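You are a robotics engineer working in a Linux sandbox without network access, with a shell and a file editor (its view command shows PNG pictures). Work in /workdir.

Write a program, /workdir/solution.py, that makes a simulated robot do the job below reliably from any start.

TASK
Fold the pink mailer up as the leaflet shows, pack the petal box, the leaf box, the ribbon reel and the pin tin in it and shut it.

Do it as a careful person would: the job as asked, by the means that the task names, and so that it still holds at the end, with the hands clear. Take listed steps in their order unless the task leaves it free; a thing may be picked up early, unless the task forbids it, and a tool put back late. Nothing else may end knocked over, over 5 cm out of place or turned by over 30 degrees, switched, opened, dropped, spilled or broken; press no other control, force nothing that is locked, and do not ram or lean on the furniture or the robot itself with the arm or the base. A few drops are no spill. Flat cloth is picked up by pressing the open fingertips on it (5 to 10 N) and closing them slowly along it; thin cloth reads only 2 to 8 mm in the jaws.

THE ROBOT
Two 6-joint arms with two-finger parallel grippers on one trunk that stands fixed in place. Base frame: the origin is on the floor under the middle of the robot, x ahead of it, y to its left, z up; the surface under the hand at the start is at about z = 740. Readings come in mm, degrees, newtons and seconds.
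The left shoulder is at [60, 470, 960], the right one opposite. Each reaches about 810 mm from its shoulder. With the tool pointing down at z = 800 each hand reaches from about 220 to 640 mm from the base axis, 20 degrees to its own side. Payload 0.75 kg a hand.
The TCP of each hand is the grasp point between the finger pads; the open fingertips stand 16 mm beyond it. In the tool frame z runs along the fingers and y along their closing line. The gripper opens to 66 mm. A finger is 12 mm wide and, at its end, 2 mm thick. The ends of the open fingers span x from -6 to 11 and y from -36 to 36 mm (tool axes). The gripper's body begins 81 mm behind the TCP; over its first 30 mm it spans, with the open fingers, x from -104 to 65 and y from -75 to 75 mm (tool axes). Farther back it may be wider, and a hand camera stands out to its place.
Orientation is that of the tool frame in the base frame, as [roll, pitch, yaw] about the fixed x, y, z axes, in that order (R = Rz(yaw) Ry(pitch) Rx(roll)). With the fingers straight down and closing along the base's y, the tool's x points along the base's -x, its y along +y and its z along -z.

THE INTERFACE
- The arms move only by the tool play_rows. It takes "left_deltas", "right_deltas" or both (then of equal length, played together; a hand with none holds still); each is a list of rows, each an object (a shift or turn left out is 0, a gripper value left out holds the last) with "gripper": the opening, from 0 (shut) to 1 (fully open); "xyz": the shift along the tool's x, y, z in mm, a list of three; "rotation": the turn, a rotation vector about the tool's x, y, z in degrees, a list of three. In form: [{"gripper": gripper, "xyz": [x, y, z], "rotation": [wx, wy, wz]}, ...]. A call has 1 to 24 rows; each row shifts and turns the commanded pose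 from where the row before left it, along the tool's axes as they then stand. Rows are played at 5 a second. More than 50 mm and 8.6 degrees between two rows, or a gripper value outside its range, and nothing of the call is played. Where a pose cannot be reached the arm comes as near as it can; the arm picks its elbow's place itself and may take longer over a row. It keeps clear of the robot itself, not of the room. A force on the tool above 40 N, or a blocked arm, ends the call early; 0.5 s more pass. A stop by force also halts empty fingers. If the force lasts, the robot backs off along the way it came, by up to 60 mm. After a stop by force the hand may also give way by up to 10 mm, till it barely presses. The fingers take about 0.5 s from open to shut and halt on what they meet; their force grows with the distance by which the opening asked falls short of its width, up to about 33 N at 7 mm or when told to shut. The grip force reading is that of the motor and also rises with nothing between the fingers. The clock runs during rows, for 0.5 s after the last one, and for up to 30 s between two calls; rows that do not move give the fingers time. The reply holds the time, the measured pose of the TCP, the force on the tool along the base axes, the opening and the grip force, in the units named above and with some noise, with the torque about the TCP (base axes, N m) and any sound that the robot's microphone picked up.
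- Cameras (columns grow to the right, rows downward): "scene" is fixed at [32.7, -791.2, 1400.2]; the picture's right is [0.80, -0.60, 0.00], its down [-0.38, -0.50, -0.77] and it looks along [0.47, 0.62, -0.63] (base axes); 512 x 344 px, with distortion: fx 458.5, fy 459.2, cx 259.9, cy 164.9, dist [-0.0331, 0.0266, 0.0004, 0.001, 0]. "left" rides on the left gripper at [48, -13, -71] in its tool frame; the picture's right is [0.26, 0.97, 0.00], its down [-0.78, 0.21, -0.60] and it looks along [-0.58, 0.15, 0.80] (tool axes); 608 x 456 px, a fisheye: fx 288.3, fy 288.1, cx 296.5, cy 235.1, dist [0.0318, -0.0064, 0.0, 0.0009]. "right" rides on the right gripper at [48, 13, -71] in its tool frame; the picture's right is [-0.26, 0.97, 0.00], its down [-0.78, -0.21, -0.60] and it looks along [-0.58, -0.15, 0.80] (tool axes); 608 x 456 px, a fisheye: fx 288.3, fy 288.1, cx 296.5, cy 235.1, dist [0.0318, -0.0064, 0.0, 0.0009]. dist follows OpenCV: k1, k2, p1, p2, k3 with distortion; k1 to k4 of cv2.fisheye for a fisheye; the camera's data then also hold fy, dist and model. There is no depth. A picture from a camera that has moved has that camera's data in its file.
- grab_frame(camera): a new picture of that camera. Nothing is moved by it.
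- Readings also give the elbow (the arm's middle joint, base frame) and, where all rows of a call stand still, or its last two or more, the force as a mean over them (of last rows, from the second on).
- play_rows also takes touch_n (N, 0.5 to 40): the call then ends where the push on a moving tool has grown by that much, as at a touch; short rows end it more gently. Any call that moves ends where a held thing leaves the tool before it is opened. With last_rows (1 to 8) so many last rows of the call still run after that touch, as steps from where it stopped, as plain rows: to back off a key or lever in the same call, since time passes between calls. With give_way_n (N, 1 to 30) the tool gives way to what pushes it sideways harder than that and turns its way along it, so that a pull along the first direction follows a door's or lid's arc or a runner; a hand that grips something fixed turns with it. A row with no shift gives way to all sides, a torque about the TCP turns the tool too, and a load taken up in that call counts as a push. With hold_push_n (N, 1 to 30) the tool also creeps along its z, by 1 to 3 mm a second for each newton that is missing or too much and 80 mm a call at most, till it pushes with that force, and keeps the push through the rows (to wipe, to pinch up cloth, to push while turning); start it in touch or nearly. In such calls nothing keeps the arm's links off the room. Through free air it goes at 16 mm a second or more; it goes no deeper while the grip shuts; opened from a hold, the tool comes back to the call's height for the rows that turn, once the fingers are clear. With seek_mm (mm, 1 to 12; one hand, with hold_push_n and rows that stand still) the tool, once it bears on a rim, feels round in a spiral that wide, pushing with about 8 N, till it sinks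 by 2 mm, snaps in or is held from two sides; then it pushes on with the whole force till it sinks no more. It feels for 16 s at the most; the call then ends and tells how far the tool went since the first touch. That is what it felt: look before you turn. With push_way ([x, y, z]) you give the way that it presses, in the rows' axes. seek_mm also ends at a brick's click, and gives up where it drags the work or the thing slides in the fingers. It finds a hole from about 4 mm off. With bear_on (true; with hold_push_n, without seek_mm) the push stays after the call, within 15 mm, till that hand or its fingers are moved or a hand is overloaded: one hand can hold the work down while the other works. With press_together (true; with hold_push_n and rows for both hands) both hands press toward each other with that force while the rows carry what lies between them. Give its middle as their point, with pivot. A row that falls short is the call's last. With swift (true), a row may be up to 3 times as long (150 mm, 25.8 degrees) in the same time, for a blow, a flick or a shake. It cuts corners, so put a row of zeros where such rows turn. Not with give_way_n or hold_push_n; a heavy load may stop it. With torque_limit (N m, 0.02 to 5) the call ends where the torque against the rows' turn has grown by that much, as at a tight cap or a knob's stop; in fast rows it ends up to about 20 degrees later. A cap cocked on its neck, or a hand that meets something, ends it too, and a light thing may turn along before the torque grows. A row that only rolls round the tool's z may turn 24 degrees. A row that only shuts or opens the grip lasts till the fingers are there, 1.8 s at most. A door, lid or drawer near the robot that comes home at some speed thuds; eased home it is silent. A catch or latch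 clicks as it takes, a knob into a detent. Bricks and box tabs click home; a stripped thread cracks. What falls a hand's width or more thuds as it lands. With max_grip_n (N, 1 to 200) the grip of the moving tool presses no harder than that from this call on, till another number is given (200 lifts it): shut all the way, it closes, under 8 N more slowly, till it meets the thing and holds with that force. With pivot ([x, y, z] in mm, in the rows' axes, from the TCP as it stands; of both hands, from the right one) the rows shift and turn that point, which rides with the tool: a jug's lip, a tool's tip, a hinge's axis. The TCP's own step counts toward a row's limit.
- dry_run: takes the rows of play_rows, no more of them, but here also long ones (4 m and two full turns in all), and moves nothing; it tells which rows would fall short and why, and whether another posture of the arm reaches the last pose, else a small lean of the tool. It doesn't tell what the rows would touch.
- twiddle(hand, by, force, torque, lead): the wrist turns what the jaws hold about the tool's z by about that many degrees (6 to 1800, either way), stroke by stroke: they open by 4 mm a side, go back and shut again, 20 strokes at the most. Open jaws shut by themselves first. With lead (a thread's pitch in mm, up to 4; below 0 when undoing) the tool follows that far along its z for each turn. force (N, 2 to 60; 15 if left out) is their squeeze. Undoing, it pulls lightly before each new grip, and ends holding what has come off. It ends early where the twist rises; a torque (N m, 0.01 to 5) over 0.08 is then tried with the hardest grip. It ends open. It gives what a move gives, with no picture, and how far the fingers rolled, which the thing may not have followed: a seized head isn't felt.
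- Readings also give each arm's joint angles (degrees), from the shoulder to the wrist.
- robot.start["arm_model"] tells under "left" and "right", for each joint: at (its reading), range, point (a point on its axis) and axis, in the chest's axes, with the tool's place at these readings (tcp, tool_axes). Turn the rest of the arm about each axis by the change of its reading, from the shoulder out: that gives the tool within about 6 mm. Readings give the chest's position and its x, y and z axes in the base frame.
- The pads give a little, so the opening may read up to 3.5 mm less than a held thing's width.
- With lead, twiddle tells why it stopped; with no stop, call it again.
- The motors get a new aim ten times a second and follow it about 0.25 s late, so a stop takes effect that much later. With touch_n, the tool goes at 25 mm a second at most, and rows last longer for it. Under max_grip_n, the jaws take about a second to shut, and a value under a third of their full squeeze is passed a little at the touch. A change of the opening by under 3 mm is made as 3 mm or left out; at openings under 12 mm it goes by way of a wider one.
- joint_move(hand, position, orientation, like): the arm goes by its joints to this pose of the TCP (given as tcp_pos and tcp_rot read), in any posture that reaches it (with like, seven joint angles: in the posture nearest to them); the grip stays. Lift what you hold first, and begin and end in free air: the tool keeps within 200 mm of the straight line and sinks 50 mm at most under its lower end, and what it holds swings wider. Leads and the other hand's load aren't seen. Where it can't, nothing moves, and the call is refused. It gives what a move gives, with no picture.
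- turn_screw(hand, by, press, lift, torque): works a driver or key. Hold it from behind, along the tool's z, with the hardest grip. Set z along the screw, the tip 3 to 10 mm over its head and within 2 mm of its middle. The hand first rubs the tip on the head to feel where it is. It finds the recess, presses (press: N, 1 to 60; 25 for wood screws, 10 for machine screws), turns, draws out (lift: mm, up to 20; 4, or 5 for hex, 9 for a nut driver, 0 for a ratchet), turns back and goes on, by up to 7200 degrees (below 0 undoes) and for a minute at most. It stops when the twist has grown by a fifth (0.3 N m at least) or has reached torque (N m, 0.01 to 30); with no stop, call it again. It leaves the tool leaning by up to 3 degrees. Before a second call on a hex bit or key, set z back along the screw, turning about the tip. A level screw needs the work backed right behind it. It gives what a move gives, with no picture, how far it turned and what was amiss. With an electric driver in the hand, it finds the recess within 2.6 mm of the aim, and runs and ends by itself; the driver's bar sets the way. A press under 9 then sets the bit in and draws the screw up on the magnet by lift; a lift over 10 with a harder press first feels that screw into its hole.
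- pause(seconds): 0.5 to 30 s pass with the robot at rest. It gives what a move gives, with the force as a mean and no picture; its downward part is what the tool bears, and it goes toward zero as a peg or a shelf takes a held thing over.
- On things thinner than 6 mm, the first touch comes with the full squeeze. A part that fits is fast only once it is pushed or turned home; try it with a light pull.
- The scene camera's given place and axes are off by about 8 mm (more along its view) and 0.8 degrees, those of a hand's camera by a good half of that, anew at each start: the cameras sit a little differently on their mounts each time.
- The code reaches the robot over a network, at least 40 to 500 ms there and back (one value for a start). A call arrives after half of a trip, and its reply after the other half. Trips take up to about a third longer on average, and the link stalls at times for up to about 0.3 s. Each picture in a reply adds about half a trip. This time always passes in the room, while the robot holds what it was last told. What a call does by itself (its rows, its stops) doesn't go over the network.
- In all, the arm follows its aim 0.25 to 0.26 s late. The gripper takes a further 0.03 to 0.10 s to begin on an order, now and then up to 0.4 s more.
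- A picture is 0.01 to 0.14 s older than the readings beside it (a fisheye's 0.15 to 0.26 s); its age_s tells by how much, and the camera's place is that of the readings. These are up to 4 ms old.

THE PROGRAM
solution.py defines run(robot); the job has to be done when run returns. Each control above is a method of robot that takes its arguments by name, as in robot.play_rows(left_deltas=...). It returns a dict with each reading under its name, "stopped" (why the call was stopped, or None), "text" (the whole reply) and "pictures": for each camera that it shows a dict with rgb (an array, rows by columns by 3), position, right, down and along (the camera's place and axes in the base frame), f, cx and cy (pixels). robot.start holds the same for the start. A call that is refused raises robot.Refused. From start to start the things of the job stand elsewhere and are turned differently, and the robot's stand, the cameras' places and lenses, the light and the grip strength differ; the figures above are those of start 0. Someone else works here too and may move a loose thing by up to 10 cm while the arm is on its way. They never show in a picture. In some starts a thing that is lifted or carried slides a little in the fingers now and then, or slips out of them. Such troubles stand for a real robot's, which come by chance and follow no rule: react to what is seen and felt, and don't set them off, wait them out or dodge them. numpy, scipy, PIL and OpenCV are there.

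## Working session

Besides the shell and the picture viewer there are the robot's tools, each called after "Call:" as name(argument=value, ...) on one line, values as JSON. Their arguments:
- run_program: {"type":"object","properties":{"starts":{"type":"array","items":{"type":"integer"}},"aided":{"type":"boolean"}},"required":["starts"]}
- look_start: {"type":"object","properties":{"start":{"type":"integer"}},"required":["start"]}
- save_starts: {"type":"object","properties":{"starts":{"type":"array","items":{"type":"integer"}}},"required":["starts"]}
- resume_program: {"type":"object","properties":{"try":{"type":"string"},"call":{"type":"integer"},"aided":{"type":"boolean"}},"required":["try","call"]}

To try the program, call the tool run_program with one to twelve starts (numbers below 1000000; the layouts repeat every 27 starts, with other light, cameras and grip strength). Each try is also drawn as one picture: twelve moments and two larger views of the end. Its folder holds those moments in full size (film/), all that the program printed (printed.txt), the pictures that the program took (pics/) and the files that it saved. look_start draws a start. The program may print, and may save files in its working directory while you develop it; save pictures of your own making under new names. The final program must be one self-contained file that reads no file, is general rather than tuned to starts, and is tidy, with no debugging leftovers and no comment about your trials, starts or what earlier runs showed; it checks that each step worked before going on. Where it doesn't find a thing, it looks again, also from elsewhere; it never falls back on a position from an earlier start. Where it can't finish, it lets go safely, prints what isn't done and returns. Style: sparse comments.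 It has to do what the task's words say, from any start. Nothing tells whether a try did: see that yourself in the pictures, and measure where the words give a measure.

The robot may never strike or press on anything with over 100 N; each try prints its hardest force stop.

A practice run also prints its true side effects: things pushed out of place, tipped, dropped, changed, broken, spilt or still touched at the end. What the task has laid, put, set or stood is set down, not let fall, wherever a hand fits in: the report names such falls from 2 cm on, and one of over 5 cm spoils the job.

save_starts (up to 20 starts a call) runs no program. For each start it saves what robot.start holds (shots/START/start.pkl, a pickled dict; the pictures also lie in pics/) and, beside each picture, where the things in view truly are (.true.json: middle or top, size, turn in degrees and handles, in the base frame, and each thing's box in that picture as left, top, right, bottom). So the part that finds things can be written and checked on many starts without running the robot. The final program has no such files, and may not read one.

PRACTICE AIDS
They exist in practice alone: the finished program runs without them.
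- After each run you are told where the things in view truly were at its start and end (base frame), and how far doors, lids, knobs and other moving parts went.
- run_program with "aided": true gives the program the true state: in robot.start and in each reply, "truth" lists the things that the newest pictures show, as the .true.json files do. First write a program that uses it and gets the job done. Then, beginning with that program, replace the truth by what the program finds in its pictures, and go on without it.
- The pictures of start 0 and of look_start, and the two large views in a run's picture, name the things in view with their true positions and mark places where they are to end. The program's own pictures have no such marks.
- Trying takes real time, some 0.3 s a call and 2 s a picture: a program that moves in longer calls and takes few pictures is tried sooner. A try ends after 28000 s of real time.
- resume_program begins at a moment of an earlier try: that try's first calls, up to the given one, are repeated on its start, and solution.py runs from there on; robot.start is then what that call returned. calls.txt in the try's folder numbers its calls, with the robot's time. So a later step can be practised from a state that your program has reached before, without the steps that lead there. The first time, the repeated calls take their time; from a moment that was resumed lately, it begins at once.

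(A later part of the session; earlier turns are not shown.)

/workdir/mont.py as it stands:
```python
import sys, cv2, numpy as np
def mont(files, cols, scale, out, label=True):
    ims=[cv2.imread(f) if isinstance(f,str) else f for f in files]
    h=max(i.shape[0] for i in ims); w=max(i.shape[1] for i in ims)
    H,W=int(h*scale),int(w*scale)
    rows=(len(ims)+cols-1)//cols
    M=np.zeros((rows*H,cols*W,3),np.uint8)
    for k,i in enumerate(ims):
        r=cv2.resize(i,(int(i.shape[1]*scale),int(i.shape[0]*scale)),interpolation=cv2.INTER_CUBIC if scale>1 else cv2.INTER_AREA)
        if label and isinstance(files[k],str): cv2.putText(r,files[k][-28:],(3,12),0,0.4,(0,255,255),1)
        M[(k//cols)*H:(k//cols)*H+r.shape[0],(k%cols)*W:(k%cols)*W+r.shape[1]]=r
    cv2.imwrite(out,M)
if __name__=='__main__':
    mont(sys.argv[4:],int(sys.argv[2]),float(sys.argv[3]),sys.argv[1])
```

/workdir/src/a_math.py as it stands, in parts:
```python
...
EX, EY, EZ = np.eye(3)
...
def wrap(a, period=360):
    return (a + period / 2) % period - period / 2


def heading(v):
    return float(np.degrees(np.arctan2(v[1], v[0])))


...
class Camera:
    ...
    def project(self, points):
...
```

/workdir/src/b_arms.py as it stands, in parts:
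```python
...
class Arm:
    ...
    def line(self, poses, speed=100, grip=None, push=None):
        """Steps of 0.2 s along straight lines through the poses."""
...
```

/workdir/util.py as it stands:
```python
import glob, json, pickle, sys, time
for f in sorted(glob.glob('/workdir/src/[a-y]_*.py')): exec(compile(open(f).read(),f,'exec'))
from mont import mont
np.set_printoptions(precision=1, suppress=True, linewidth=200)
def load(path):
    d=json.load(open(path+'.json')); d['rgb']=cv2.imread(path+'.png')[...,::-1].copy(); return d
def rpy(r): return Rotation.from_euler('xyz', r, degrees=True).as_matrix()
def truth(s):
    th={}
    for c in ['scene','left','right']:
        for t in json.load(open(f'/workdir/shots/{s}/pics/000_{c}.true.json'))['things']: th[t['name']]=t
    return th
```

```bash
cd /workdir; cat $(ls -d runs/* | tail -1)/printed.txt | cut -c1-260
```

```text
left [50.4 23.1 92.4  2.9 44.8 50.3] miss [ -14. -109.   -4.  -15.    1.  -44.] lag [ 1.  1. -1.  1. -1.  1.]
left [58.2 25.1 95.4 -1.  39.7 14.6] miss [ -11. -101.  -53.   59.    1.  -45.] lag [ 1.  1.  1. -1. -1. -1.]
left [ 48.3  24.8 110.6  54.7  27.9 -87.4] miss [  18. -109.  -41.  -36.   11.   46.] lag [-1. -1.  1.  1. -1. -1.]
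left [ 58.3  28.   92.3  -0.   59.7 -76.7] miss [  -1. -114.  -25.   27.  -15.  -42.] lag [ 1.  1. -1. -1.  1.  1.]
left [53.3 32.8 85.3 11.9 70.8 48.5] miss [   9. -101.  -28.  -31.  -19.  -23.] lag [-1.  1. -1.  1.  1.  1.]
left [50.6 26.6 99.5 -4.3 58.4 83.8] miss [   2. -119.  -88.    8.   68.  -11.] lag [-1. -1.  1. -1. -1.  1.]
left [ 60.2  24.  106.  -42.2  41.6  90.4] miss [ -12.  -76. -119.   59.   45.  -89.] lag [ 1. -1.  1. -1. -1.  1.]
mount res 0.10625487297009992
right [55.8 34.1 73.6  0.2 52.4 57.3] miss [-11. -79. -85. -27.  21. -31.] lag [ 1.  1. -1.  1. -1.  1.]
right [62.7 36.6 75.2 -2.9 48.5 19.9] miss [   5. -105.  -57.   30.   -3.   50.] lag [ 1.  1.  1. -1. -1. -1.]
right [ 54.7  33.   95.1  43.   29.1 -69.4] miss [   4. -141.  -38.   33.    0.  -18.] lag [-1. -1.  1.  1. -1. -1.]
right [ 62.7  39.7  71.2  -0.   69.1 -72.3] miss [   6. -109.  -18.   26.  -41.   37.] lag [ 1.  1. -1. -1.  1. -1.]
right [58.  44.9 63.  12.1 79.9 55.1] miss [  -0. -133.   13.  -20.  -40.  -10.] lag [-1.  1. -1.  1.  1.  1.]
right [56.2 36.3 81.8 -3.5 66.6 88.5] miss [   3. -157.  -52.   14.   40.  -21.] lag [-1. -1.  1. -1. -1.  1.]
right [ 64.7  34.2  87.6 -37.2  50.3  87. ] miss [  -2. -133.  -52.    2.   -8.   50.] lag [ 1. -1.  1. -1. -1. -1.]
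mount res 0.06286236902313139
blank [314.5   48.08 -88.56] 0.2848021941056266 14 [(array([-0.41, -0.53,  1.  ,  1.75, -2.19,  9.06]), array([0.15, 0.03, 0.3 ])), (array([-1.39, -0.12, -0.35,  3.14,  1.48,  2.67]), array([ 0.13,  0.03, -0.06]))]
checkpoint cal call 36
[68] moved r p [ 8.  -5.   3.6] e [  8.   -5.  -16.4] F [ 3.1 -1.6  2.5] w 0.0 | M[313.0, 48.0, 741.0] -88.0 t0 
[72]   settled 4 r p [ 1.  -0.5 20.6] e [ 1.  -0.5  0.6] F [ 0.9 -1.1 -3.2] w 0.0 | M[313.0, 48.0, 742.0] -88.0 t0 
[73] moved r p [ 0.4 10.8 23.5] e [0.1 0.8 3.5] F [ 6.8 -5.3  2.2] w 0.0 | M[313.0, 48.0, 742.0] -88.0 t0 
[77]   settled 4 r p [-0.5  8.3 18.5] e [-0.7 -1.7 -1.5] F [ 7.4 -5.2  2.1] w 0.0 | M[313.0, 48.0, 742.0] -88.0 t0 
[78] moved r p [ 3.6 -2.4  9. ] e [  3.6  -2.4 -11. ] F [-4.8  2.5 -0.5] w 0.0 | M[313.0, 48.0, 742.0] -88.0 t0 
[82]   settled 4 r p [ 5.8 -1.7  6.4] e [  5.8  -1.7 -13.6] F [ 5.7 -2.9  2.6] w 0.0 | M[313.0, 48.0, 742.0] -88.0 t0 
[83] moved r p [-3.  -1.9  5.8] e [  7.   -2.1 -14.2] F [ 8.  -4.   1.8] w 0.0 | M[313.0, 48.0, 742.0] -88.0 t0 
[86]   settled 3 r p [-10.4   0.6  19.9] e [-0.4  0.4 -0.1] F [-0.3 -0.3 -3.9] w 0.0 | M[313.0, 48.0, 742.0] -88.0 t0 
[87] moved r p [ 2.1 -0.  16.9] e [ 2.1 -0.  -3.1] F [-8.5  4.2 -3. ] w 0.0 | M[313.0, 48.0, 742.0] -88.0 t0 
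[91]   settled 4 r p [ 2.3 -0.4 12.9] e [ 2.3 -0.4 -7.1] F [-1.6  0.7 -2. ] w 0.0 | M[313.0, 48.0, 742.0] -88.0 t0 
[92] moved r p [ 4.6  0.2 18.9] e [  4.6   0.2 -11.1] F [-0.6 -0.1 -4.5] w 0.0 | M[313.0, 48.0, 742.0] -88.0 t0 
[96]   settled 4 r p [-0.  -0.7 30. ] e [-0.  -0.7  0. ] F [ 0.5  0.8 -3.1] w 0.0 | M[313.0, 48.0, 742.0] -88.0 t0 
[97] moved r p [-2.3  0.9 26.8] e [-2.3  0.9  6.8] F [0.6 0.3 3.8] w 0.0 | M[313.0, 48.0, 742.0] -88.0 t0 
[99]   settled 2 r p [-0.3  0.7 19.9] e [-0.3  0.7 -0.1] F [-1.6 -0.1  1.4] w 0.0 | M[313.0, 48.0, 742.0] -88.0 t0 
[100] moved r p [ 2.2  2.8 19.1] e [ 2.2 -0.2 -0.9] F [ 3.7 -2.7  2.6] w 0.0 | M[313.0, 48.0, 742.0] -88.0 t0 
[104]   settled 4 r p [ 1.1  1.9 16.1] e [ 1.  -1.1 -3.9] F [ 1.3 -1.7 -0.7] w 0.0 | M[313.0, 48.0, 742.0] -88.0 t0 
[105] moved r p [ 0.5  3.2 16.4] e [ 3.4  0.2 -3.6] F [ 5.1 -2.6  1.3] w 0.0 | M[313.0, 48.0, 742.0] -88.0 t0 
[109]   settled 4 r p [-0.2  1.3 14.5] e [ 2.7 -1.8 -5.5] F [-6.1  3.7 -1.2] w 0.0 | M[313.0, 48.0, 742.0] -88.0 t0 
[110] moved r p [ 1.4  1.2 12.3] e [ 4.3 -1.8 -4.7] F [ 1.  -1.2  1.6] w 0.0 | M[313.0, 48.0, 742.0] -88.0 t0 
[114]   settled 4 r p [ 1.5 -1.2 10.8] e [ 4.4 -4.3 -6.2] F [-4.5  1.2 -0.8] w 0.0 | M[313.0, 48.0, 742.0] -88.0 t0 
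[115] z8 r p [ 3.7 -2.2  3.4] e [ 3.7 -2.2 -4.6] F [1.2 0.4 4.6] w 0.0 | M[313.0, 48.0, 741.0] -88.0 t0 
[116] z5 r p [ 3.7 -2.1  3.2] e [ 3.7 -2.1 -1.8] F [ 4.2 -1.6  8.8] w 0.0 | M[313.0, 48.0, 741.0] -88.0 t0 
[117] z3 r p [ 3.5 -2.   3. ] e [ 3.5 -2.   0. ] F [ 9.1 -4.3 13.6] w 0.0 | M[313.0, 48.0, 741.0] -88.0 t0 
[118] z1 r p [ 1.5 -1.3  3.3] e [ 1.5 -1.3  2.3] F [ 9.2 -5.3 13.2] w 0.0 | M[314.0, 50.0, 741.0] -88.0 t0 
[119] push[0, 0, -2] r p [313.5  46.9 743.2] e [-1.  -1.2  2.2] F [-4.6 -9.2 15.6] w 0.0 | M[314.0, 51.0, 741.0] -88.0 t0 
      dq [ 0.   0.4 -0.3 -0.2 -0.3  0.4] cmd-meas [-0.9 -1.3 -6.4]
[120] push[0, 0, -5] r p [313.5  46.9 743.2] e [-1.  -1.2  2.2] F [-2.1 -5.1 17.2] w 0.0 | M[314.0, 51.0, 741.0] -88.0 t0 
      dq [ 0.   0.4 -0.3 -0.2 -0.3  0.4] cmd-meas [ -2.2  -4.9 -11.6]
[121] push[0, 0, -10] r p [313.5  46.8 743.3] e [-1.  -1.3  2.3] F [-1.3 -1.1 19.6] w 0.0 | M[314.0, 51.0, 741.0] -88.0 t0 
      dq [ 0.   0.5 -0.4 -0.1 -0.3  0.5] cmd-meas [ -4.3 -10.9 -20.3]
[122] push[0, 0, -15] r p [313.5  46.8 743.3] e [-1.  -1.3  2.3] F [-3.3 -4.5 26.1] w 0.0 | M[314.0, 51.0, 741.0] -88.0 t0 
      dq [ 0.   0.4 -0.3 -0.1 -0.3  0.7] cmd-meas [ -6.4 -17.  -28.7]
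[124] push[3, 0, -15] r p [313.5  46.8 743.3] e [-1.  -1.3  2.3] F [-6.6  1.2 25.4] w 0.0 | M[314.0, 51.0, 741.0] -88.0 t0 
      dq [-0.4  0.4 -0.1  1.5 -0.5  0.3] cmd-meas [ 17.4 -26.9 -27.8]
[125] push[-3, 0, -15] r p [313.5  46.8 743.2] e [-1.  -1.2  2.2] F [ 7.  -1.6 23.4] w 0.0 | M[314.0, 51.0, 741.0] -88.0 t0 
      dq [ 0.2  0.3 -0.1 -0.6 -0.6  0.5] cmd-meas [-30.6  -8.3 -29.5]
[126] push[0, 3, -15] r p [313.6  46.9 743.2] e [-0.9 -1.2  2.2] F [ -3.  -10.1  25.6] w 0.0 | M[314.0, 51.0, 741.0] -88.0 t0 
      dq [ 0.2  0.3 -0.  -0.6 -0.7  0.5] cmd-meas [-15.9  -7.  -25.2]
[127] push[0, -3, -15] r p [313.5  46.6 743.3] e [-1.  -1.5  2.3] F [-2.6  2.3 24. ] w 0.0 | M[314.0, 51.0, 741.0] -88.0 t0 
      dq [-0.1  0.3  0.   0.6 -0.8  0.4] cmd-meas [  2.5 -27.2 -32. ]
[128] push[0, 0, -5] r p [313.6  46.9 743.2] e [-0.9 -1.2  2.2] F [ 0.9 -0.5 15.2] w 0.0 | M[314.0, 51.0, 741.0] -88.0 t0 
      dq [-0.1  0.4 -0.2  0.3 -0.4  0.4] cmd-meas [ -2.3  -5.  -11.7]
```

```bash
cd /workdir; python3 - <<'EOF'
from util import *
pics=pickle.load(open('runs/007_start17/grip.pkl','rb')); c=Camera(load('shots/17/pics/000_right'))
ims=[]
for rgb,p,R,(tp,tR),w in pics:
    v=tR.T@(p-tp); az=heading(v); 
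    c.p,c.R=tR.T@(p-tp),tR.T@R
    near=min((0,90,180,-90),key=lambda a:abs(wrap(a-az)))
    print(v,az,w)
    if abs(wrap(near-az))>25: continue
    u=EY if near in(0,180) else EX; s=1.9
    A,Z=np.meshgrid(np.arange(-140,100,1/s),np.arange(-220,30,1/s)); uv=c.project(A[...,None]*u+Z[...,None]*EZ).astype(np.float32)
    im=cv2.remap((255*(rgb[...,::-1]/255.)**.55).astype(np.uint8),uv[...,0],uv[...,1],cv2.INTER_CUBIC)
    for a in range(-140,100,20): cv2.line(im,(int((a+140)*s),0),(int((a+140)*s),999),(0,255,255) if a%100==0 else (200,150,0))
    for z in range(-220,30,20): cv2.line(im,(0,int((z+220)*s)),(999,int((z+220)*s)),(0,255,255) if z%100==0 else (200,150,0))
    cv2.putText(im,f"{'y' if u[1] else 'x'} az{az:.0f} w{w}",(5,15),0,.5,(0,0,255)); ims.append(im)
mont(ims,4,1,'v/a.png')
EOF
```

```text
[  26.  -254.4   57.8] -84.15602514683634 0.0
[  23.8 -254.4   56.9] -84.64714687895764 0.0
[  24.9 -253.7   57. ] -84.39068945436577 0.0
[  23.7 -253.6   56.8] -84.66214398832246 0.0
[  23.2 -253.6   56.4] -84.78209206135529 0.0
[  21.9 -252.8   56.7] -85.04254082387253 0.0
[  25.1 -253.    56.4] -84.32354037848678 0.0
[  22.7 -253.1   55.8] -84.87839020475451 0.0
[  22.8 -252.8   56.1] -84.84224816231195 0.0
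[  24.2 -251.4   57.4] -84.51016128830304 0.0
[  25.6 -252.9   55.7] -84.22315832447659 0.0
```

View /workdir/v/a.png

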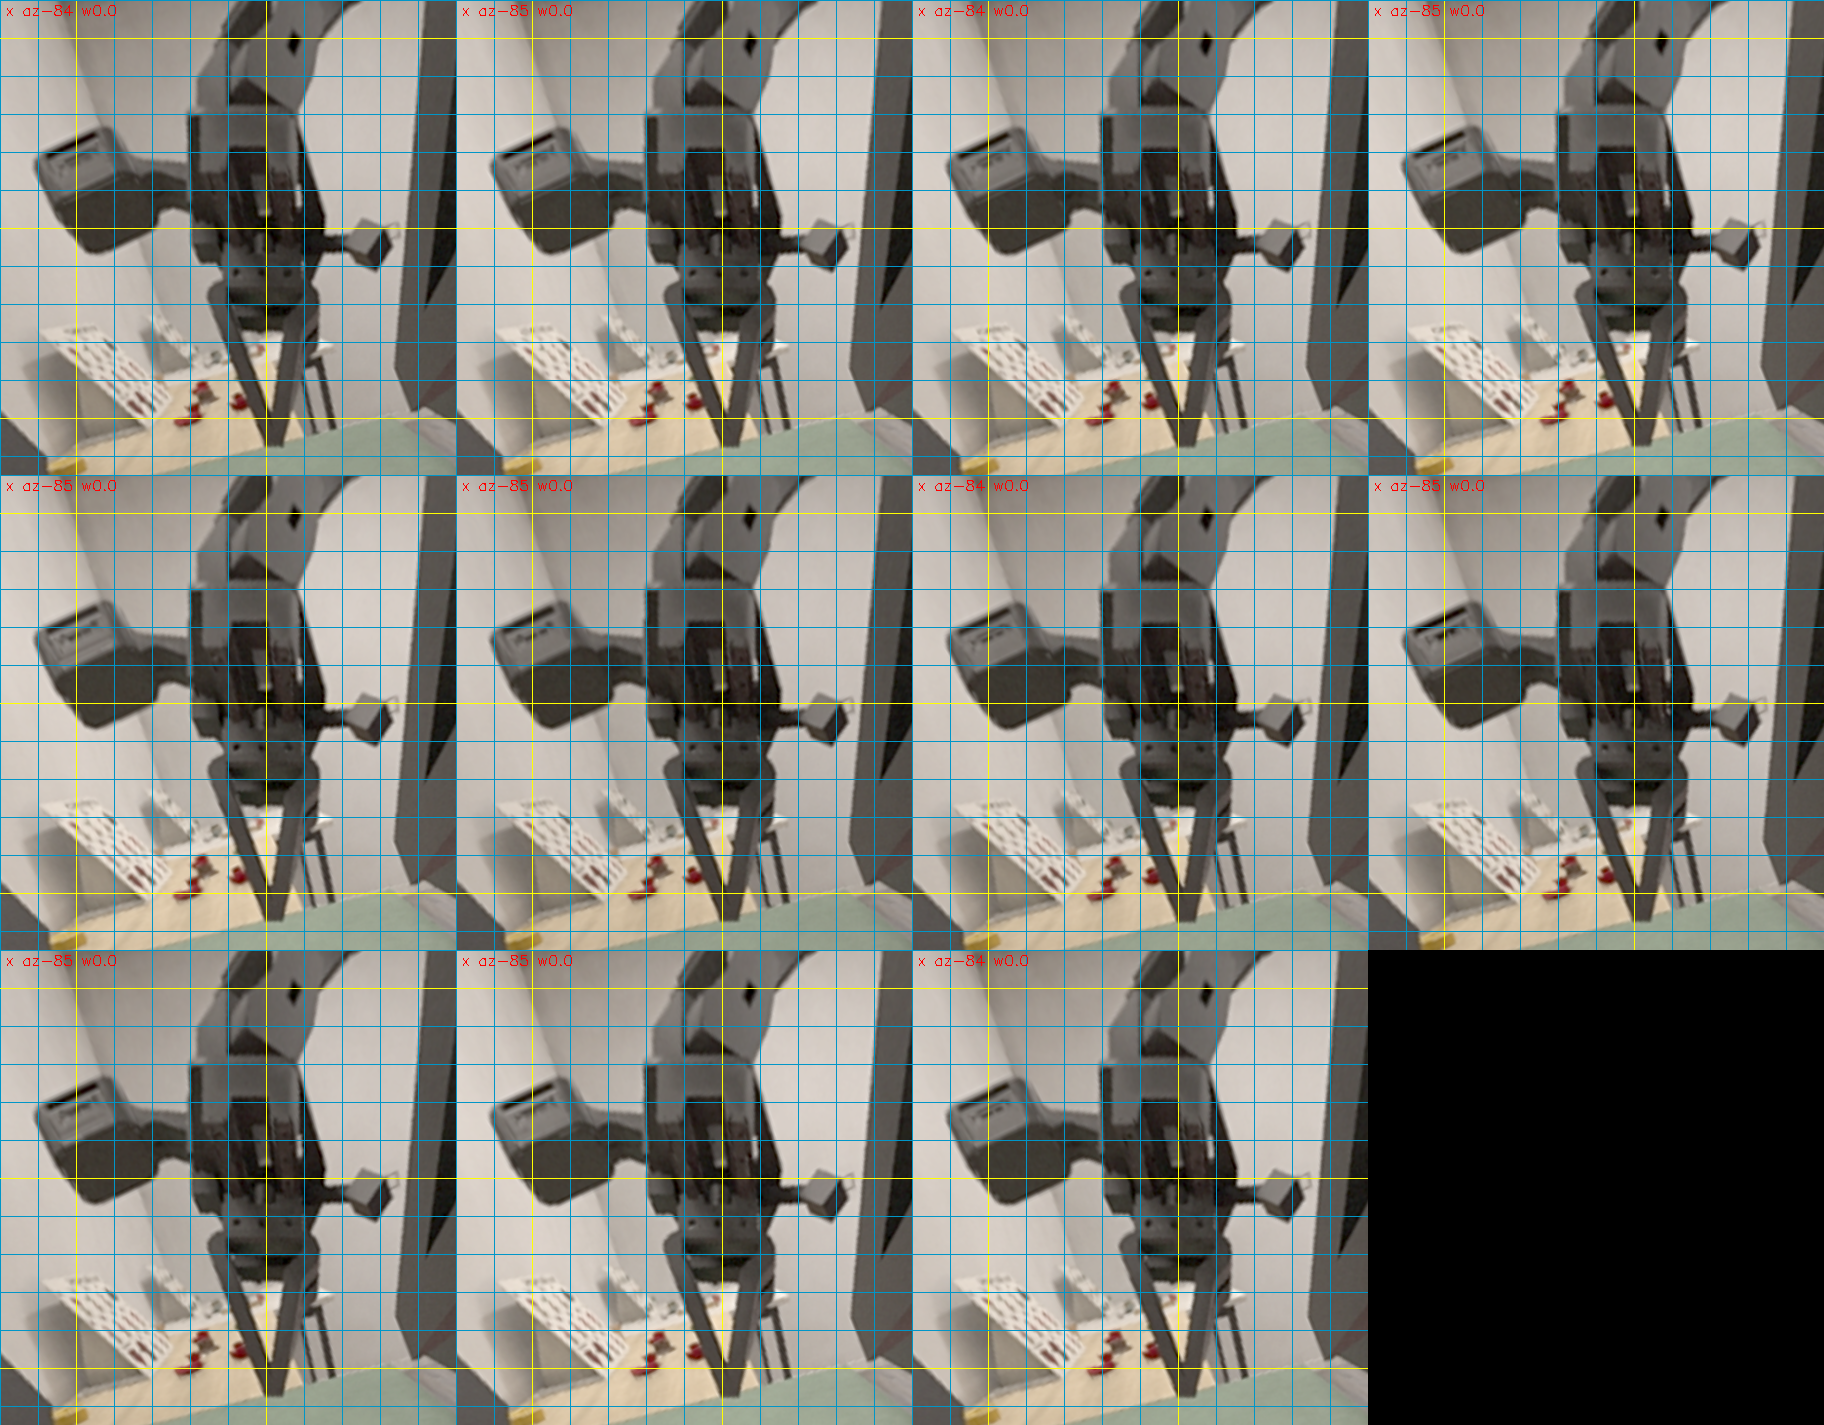

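```bash
cd /workdir; ls; ls runs src exp; cat build.py; cat src/a_math.py; cat src/b_arms.py
```

```text
an1.py
an2.py
avg.npy
build.py
camfits.pkl
exp
fgroups.pkl
fit0.py
fit1.py
fit2.py
fit3.py
fit4.py
mont.py
pics
runs
shots
solution.py
src
start0
util.py
v
exp:
base.py
cal.py
cam.py
dev.py
e1.py
e2.py
e3.py
kin.py

runs:
003_start15
004_start15
004_start17
005_start17
006_start17
007_start17

src:
a_math.py
b_arms.py
c_model.py
d_calib.py
import sys, glob, base64, zlib, os
src=''.join(open(f).read() for f in sorted(glob.glob('/workdir/src/[a-y]_*.py')))
if len(sys.argv)>1:
    src+=open('/workdir/exp/dev.py').read()
    for a in sys.argv[1:]:
        if a.endswith('.pkl'): src+='\nCK=%r\n'%base64.b64encode(zlib.compress(open(a,'rb').read())).decode()
        else: src+='\n'+open(a).read()
else: src+=open('/workdir/src/z_run.py').read()
compile(src,'solution.py','exec'); open('/workdir/solution.py','w').write(src)
"""Folds the pink mailer, packs the four things in it and shuts it. Lengths in mm, angles in degrees."""
import cv2
import numpy as np
from scipy.ndimage import gaussian_filter1d, map_coordinates
from scipy.optimize import least_squares
from scipy.spatial.transform import Rotation

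EX, EY, EZ = np.eye(3)
HANDS = ('left', 'right')
SIDE = {'left': 1.0, 'right': -1.0}
TABLE = 740.0


class Failed(Exception):
    pass


def vec(*v):
    return np.array(v, float)


def norm(v):
    return float(np.linalg.norm(v))


def unit(v):
    return np.asarray(v, float) / norm(v)


def sin(a):
    return np.sin(np.radians(a))


def cos(a):
    return np.cos(np.radians(a))


def wrap(a, period=360):
    return (a + period / 2) % period - period / 2


def heading(v):
    return float(np.degrees(np.arctan2(v[1], v[0])))


def rot_x(a):
    c, s = cos(a), sin(a)
    return np.array([[1, 0, 0], [0, c, -s], [0, s, c]])


def rot_y(a):
    c, s = cos(a), sin(a)
    return np.array([[c, 0, s], [0, 1, 0], [-s, 0, c]])


def rot_z(a):
    c, s = cos(a), sin(a)
    return np.array([[c, -s, 0], [s, c, 0], [0, 0, 1]])


def rot(v):
    return cv2.Rodrigues(np.radians(np.asarray(v, float)))[0]


def rotvec(R):
    return Rotation.from_matrix(R).as_rotvec(degrees=True)


def frame(z, x=None, y=None):
    z = unit(z)
    y = unit(np.cross(z, x)) if y is None else unit(np.cross(z, np.cross(y, z)))
    return np.stack([np.cross(y, z), y, z], 1)


def blend(a, b, t):
    return a[0] + (b[0] - a[0]) * t, a[1] @ rot(rotvec(a[1].T @ b[1]) * t)


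# ---------------------------------------------------------------- kinematics

UPPER = vec(59.55, 0, 300)
FOREARM, WRIST_TO_TCP = 300.0, 199.7
LOW = vec(-175, -104, 2, -175, -105, -175)
HIGH = vec(175, 70, 178, 175, 126, 175)
TOOL = rot_y(90)


def shoulder(hand):
    return vec(60, 470 * SIDE[hand], 960)


def chain(hand, q):
    m, base = -SIDE[hand], shoulder(hand)
    waist = rot_z(m * q[0])
    elbow = base + waist @ rot_y(q[1]) @ UPPER
    fore = waist @ rot_y(q[1] + q[2] - 90)
    wrist = elbow + fore[:, 0] * FOREARM
    rolled = fore @ rot_x(m * q[3])
    bent = rolled @ rot_y(q[4])
    R = bent @ rot_x(m * q[5]) @ TOOL
    axes = np.array([m * EZ, waist[:, 1], waist[:, 1], m * fore[:, 0], rolled[:, 1], m * bent[:, 0]])
    return wrist + R[:, 2] * WRIST_TO_TCP, R, axes, np.array([base, base, elbow, wrist, wrist, wrist])


def forward(hand, q):
    return chain(hand, q)[:2]


def jacobian(hand, q, point=None):
    p, _, axes, points = chain(hand, q)
    return np.vstack([np.cross(axes, (p if point is None else point) - points).T, axes.T])


def inverse(hand, p, R, near=None):
    m, w = -SIDE[hand], p - R[:, 2] * WRIST_TO_TCP - shoulder(hand)
    upper, lean = norm(UPPER), heading(UPPER[[2, 0]])
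    c = (w @ w - upper ** 2 - FOREARM ** 2) / (2 * upper * FOREARM)
    if abs(c) > 1:
        return None
    bend = np.degrees(np.arccos(c))
    lift = heading([w[2], norm(w[:2])]) - heading([upper + FOREARM * c, FOREARM * sin(bend)]) - lean
    M = (rot_z(heading(w)) @ rot_y(lift + bend + lean - 90)).T @ R @ TOOL.T
    q = vec(m * heading(w), lift, bend + lean, m * heading([-M[2, 0], M[1, 0]]),
            np.degrees(np.arccos(np.clip(M[0, 0], -1, 1))), m * heading([M[0, 2], M[0, 1]]))
    if near is None:
        return q
    both = [q, q * [1, 1, 1, 1, -1, 1] + [0, 0, 0, 180, 0, 180]]
    for s in both:
        s[[3, 5]] = near[[3, 5]] + wrap(s[[3, 5]] - near[[3, 5]])
    return min(both, key=lambda s: np.abs(s - near)[3:].sum())


# ---------------------------------------------------------------- cameras

class Camera:
    def __init__(self, picture):
        self.rgb = np.ascontiguousarray(picture['rgb'][..., :3])
        self.p = np.array(picture['position'], float)
        u, _, v = np.linalg.svd(np.stack([picture['right'], picture['down'], picture['along']], 1))
        self.R = u @ v
        self.f = vec(picture['f'], picture.get('fy', picture['f']))
        self.c = vec(picture['cx'], picture['cy'])
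        self.k = np.array(picture.get('dist', [0] * 5), float)
        self.fisheye = picture.get('model') == 'fisheye'
        self.size = vec(self.rgb.shape[1], self.rgb.shape[0])

    def project(self, points):
        X, k = (points - self.p) @ self.R, self.k
        r = np.hypot(X[..., 0], X[..., 1]) + 1e-9
        if self.fisheye:
            t = np.arctan2(r, X[..., 2])
            u = np.minimum(t * t, 2.5)
            return X[..., :2] * (t * (1 + u * (k[0] + u * (k[1] + u * (k[2] + u * k[3])))) / r)[..., None] * self.f + self.c
        z = np.maximum(X[..., 2], r * 0.7)
        x, y = X[..., 0] / z, X[..., 1] / z
        u = x * x + y * y
        g = 1 + u * (k[0] + u * (k[1] + u * k[4]))
        return np.stack([x * g + 2 * k[2] * x * y + k[3] * (u + 2 * x * x),
                         y * g + k[2] * (u + 2 * y * y) + 2 * k[3] * x * y], -1) * self.f + self.c

    def ray(self, pixels):
        d, k = (np.asarray(pixels, float) - self.c) / self.f, self.k
        t = r = np.linalg.norm(d, axis=-1) + 1e-9
        for _ in range(8):
            u = t * t
            t = r / (1 + u * (k[0] + u * (k[1] + u * (k[2] + u * k[3] if self.fisheye else k[4]))))
        a = t if self.fisheye else np.arctan(t)
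        return np.concatenate([d * (np.sin(a) / r)[..., None], np.cos(a)[..., None]], -1) @ self.R.T

    def on_plane(self, pixels, z):
        d = self.ray(pixels)
        return self.p + d * ((z - self.p[2]) / np.minimum(d[..., 2], -1e-3))[..., None]


# ---------------------------------------------------------------- arms

TIP = vec(3.4, 0, 16)
OPEN = 66.0
STIFFNESS = vec(43, 265, 227, 10, 37, 10.4)
FRICTION = vec(0.33, 0.5, 0.47, 0.35, 0.25, 0.5)


def read_pose(reply, hand):
    return vec(*reply[hand + '_tcp_pos']), Rotation.from_euler('xyz', reply[hand + '_tcp_rot'], degrees=True).as_matrix()


class Arm:
    """One arm. Its poses are those of the point between the fingertips, corrected by the calibration."""

    def __init__(self, hand, start):
        self.hand, self.side = hand, SIDE[hand]
        self.offset = np.zeros(6)
        self.read(start)
        camera = Camera(start['pictures'][hand])
        p, R = self.reading
        self.mount = R.T @ (camera.p - p), R.T @ camera.R
        self.bias = np.zeros(6)
        self.grip = self.width
        self.anchor(self.reading)

    def read(self, reply):
        self.reading = read_pose(reply, self.hand)
        rough = np.delete(np.array(reply[self.hand + '_joint angles'], float), 2)
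        p, R = forward(self.hand, rough)
        J = jacobian(self.hand, rough) * np.r_[[np.pi / 180] * 3, 1, 1, 1][:, None]
        weight = vec(10, 10, 10, 25, 25, 25)
        miss = np.r_[self.reading[0] - p, rotvec(self.reading[1] @ R.T)]
        A = J * weight[:, None]
        self.q = rough + np.linalg.solve(A.T @ A + np.eye(6) * 25 ** 2, A.T @ (miss * weight))
        self.width = reply[self.hand + '_grip_width']
        self.force = vec(*reply[self.hand + '_ft_force'])

    def anchor(self, pose):
        self.command = pose
        q = inverse(self.hand, *pose, self.q)
        self.aim = self.q.copy() if q is None else q - self.bias
        self.lag = np.zeros(6)
        self.push = np.zeros(3)
        self.trim = np.zeros(6)

    def pose_at(self, q):
        p, R = forward(self.hand, q + self.offset)
        return p + R @ TIP, R

    def pose(self):
        return self.pose_at(self.q)

    def target(self):
        return self.pose_at(self.aim)

    def joints_for(self, p, R, near=None):
        q = inverse(self.hand, p - R @ TIP, R, None if near is None else near + self.offset)
        if q is None:
            return None
        q = q - self.offset
        return q if (q > LOW + 3).all() and (q < HIGH - 3).all() and q[2] > 22 else None

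    def place_camera(self, camera, q):
        p, R = forward(self.hand, q + self.offset)
        camera.p, camera.R = p + R @ self.mount[0], R @ self.mount[1]

    def command_for(self, q, push):
        """The pose to ask for to get to joints q: ahead of them by the joints' friction and by the push wanted."""
        self.lag = np.clip(self.lag + (q - self.aim) / 0.12, -1, 1)
        self.aim, self.push = q, push
        torque = jacobian(self.hand, q, self.pose_at(q)[0])[:3].T @ push / 1000
        return forward(self.hand, q + self.bias + self.trim + FRICTION * self.lag + np.degrees(torque / STIFFNESS))

    def row(self, pose, grip):
        (p0, R0), (p, R) = self.command, pose
        row = {'xyz': (R0.T @ (p - p0)).tolist(), 'rotation': rotvec(R0.T @ R).tolist()}
        if abs(grip - self.grip) > 0.01:
            row['gripper'] = float(np.clip(grip / OPEN, 0, 1))
        self.command, self.grip = pose, grip
        return row

    def line(self, poses, speed=100, grip=None, push=None):
        """Steps of 0.2 s along straight lines through the poses."""
        steps, q, a = [], self.aim, self.target()
        for b in poses:
            b = np.asarray(b[0], float), a[1] if b[1] is None else b[1]
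            n = max(norm(b[0] - a[0]) / (0.2 * speed), norm(rotvec(a[1].T @ b[1])) / min(6.5, 1.5 + 0.05 * speed))
            n, t = max(1, int(np.ceil(n - 0.01))), 0.0
            while t < 1 - 1e-6:
                dt = min(1 / n, 1 - t)
                while True:
                    new = self.joints_for(*blend(a, b, t + dt), q)
                    if new is None:
                        raise Failed(f'the {self.hand} arm cannot reach {np.round(b[0])}')
                    if np.abs(new - q).max() < 11 or dt < 0.02 / n:
                        break
                    dt /= 2
                q, t = new, t + dt
                steps.append(q)
            a = b
        return self.dress(steps, grip, push)

    def swing(self, goal, speed=150, grip=None):
        """Steps along a straight line in the joints."""
        path = [self.pose_at(self.aim + (goal - self.aim) * t) for t in np.linspace(0, 1, 13)]
        n = max(max(norm(b[0] - a[0]) / (0.2 * speed), norm(rotvec(a[1].T @ b[1])) / 6.5) for a, b in zip(path, path[1:]))
        n = max(1, int(np.ceil(max(n * 12, np.abs(goal - self.aim).max() / 10))))
        share = np.r_[np.arange(1, n), n - 0.4, n - 0.12, n] / n
        return self.dress([self.aim + (goal - self.aim) * t for t in share], grip, None)

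    def dress(self, steps, grip, push):
        push = self.push if push is None else np.asarray(push, float)
        return [(q, self.grip if grip is None else grip, self.push + (push - self.push) * (i + 1) / len(steps))
                for i, q in enumerate(steps)]

    def stay(self, n=1, grip=None, push=None):
        return self.dress([self.aim] * n, grip, push)


class Body:
    """Both arms and the cameras."""

    def __init__(self, robot):
        self.robot = robot
        self.arms = {hand: Arm(hand, robot.start) for hand in HANDS}
        self.left, self.right = self.arms['left'], self.arms['right']
        self.reply = robot.start

    def take(self, reply):
        self.reply = reply
        for arm in self.arms.values():
            arm.read(reply)

    def jump(self, arm, q):
        p, R = forward(arm.hand, q + arm.bias)
        angles = Rotation.from_matrix(R).as_euler('xyz', degrees=True)
        self.take(self.robot.joint_move(hand=arm.hand, position=p.tolist(), orientation=angles.tolist(),
                                        like=np.insert(q, 2, 0).tolist()))
        arm.anchor((p, R))

    def play(self, plans, **options):
        """Plays the arms' steps together. False if the robot ended the move early."""
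        rows = {arm: [] for arm in plans}
        for i in range(max(len(steps) for steps in plans.values())):
            steps = {arm: steps[min(i, len(steps) - 1)] for arm, steps in plans.items()}
            legs = {arm: (arm.command, arm.command_for(q, push)) for arm, (q, _, push) in steps.items()}
            parts = 1 + int(max(max(norm(b[0] - a[0]) / 49, norm(rotvec(a[1].T @ b[1])) / 8.4) for a, b in legs.values()))
            for arm, (a, b) in legs.items():
                rows[arm] += [arm.row(blend(a, b, (k + 1) / parts), steps[arm][1]) for k in range(parts)]
        for first in range(0, max(map(len, rows.values())), 24):
            self.take(self.robot.play_rows(**{arm.hand + '_deltas': r[first:first + 24] for arm, r in rows.items()}, **options))
            if self.reply['stopped'] or any('short' in key for key in self.reply):
                print('STOP', self.reply['stopped'], [(k, v) for k, v in self.reply.items() if 'short' in k])
                for arm in plans:
                    arm.anchor(arm.reading)
                return False
        return True

    def move(self, arm, p, R=None, speed=100, grip=None, push=None):
        return self.play({arm: arm.line([(p, R)], speed, grip, push)})

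    def settle(self, *arms, within=1.2, tries=4):
        """Works off what the joints' friction has left of the way to the target."""
        for _ in range(tries):
            plans = {}
            for arm in arms:
                if norm(arm.pose()[0] - arm.target()[0]) < within:
                    continue
                miss = arm.aim - arm.q
                lever = np.linalg.norm(jacobian(arm.hand, arm.q)[:3], axis=0) * np.pi / 180
                off = np.abs(miss) * np.maximum(lever, 1) > 0.4 * within
                way = np.sign(miss)
                onward = off & (arm.lag * way > 0.9)
                arm.trim = np.where(onward, arm.trim + 0.8 * miss, np.where(off, 0.0, arm.trim))
                arm.lag = np.where(off, way, arm.lag)
                plans[arm] = arm.stay(2)
            if not plans:
                break
            self.play(plans)

    def picture(self, name):
        camera = Camera(self.robot.grab_frame(camera=name)['pictures'][name])
        if name in self.arms:
            camera.arm, camera.q = self.arms[name], self.arms[name].q.copy()
            camera.arm.place_camera(camera, camera.q)
        return camera
```

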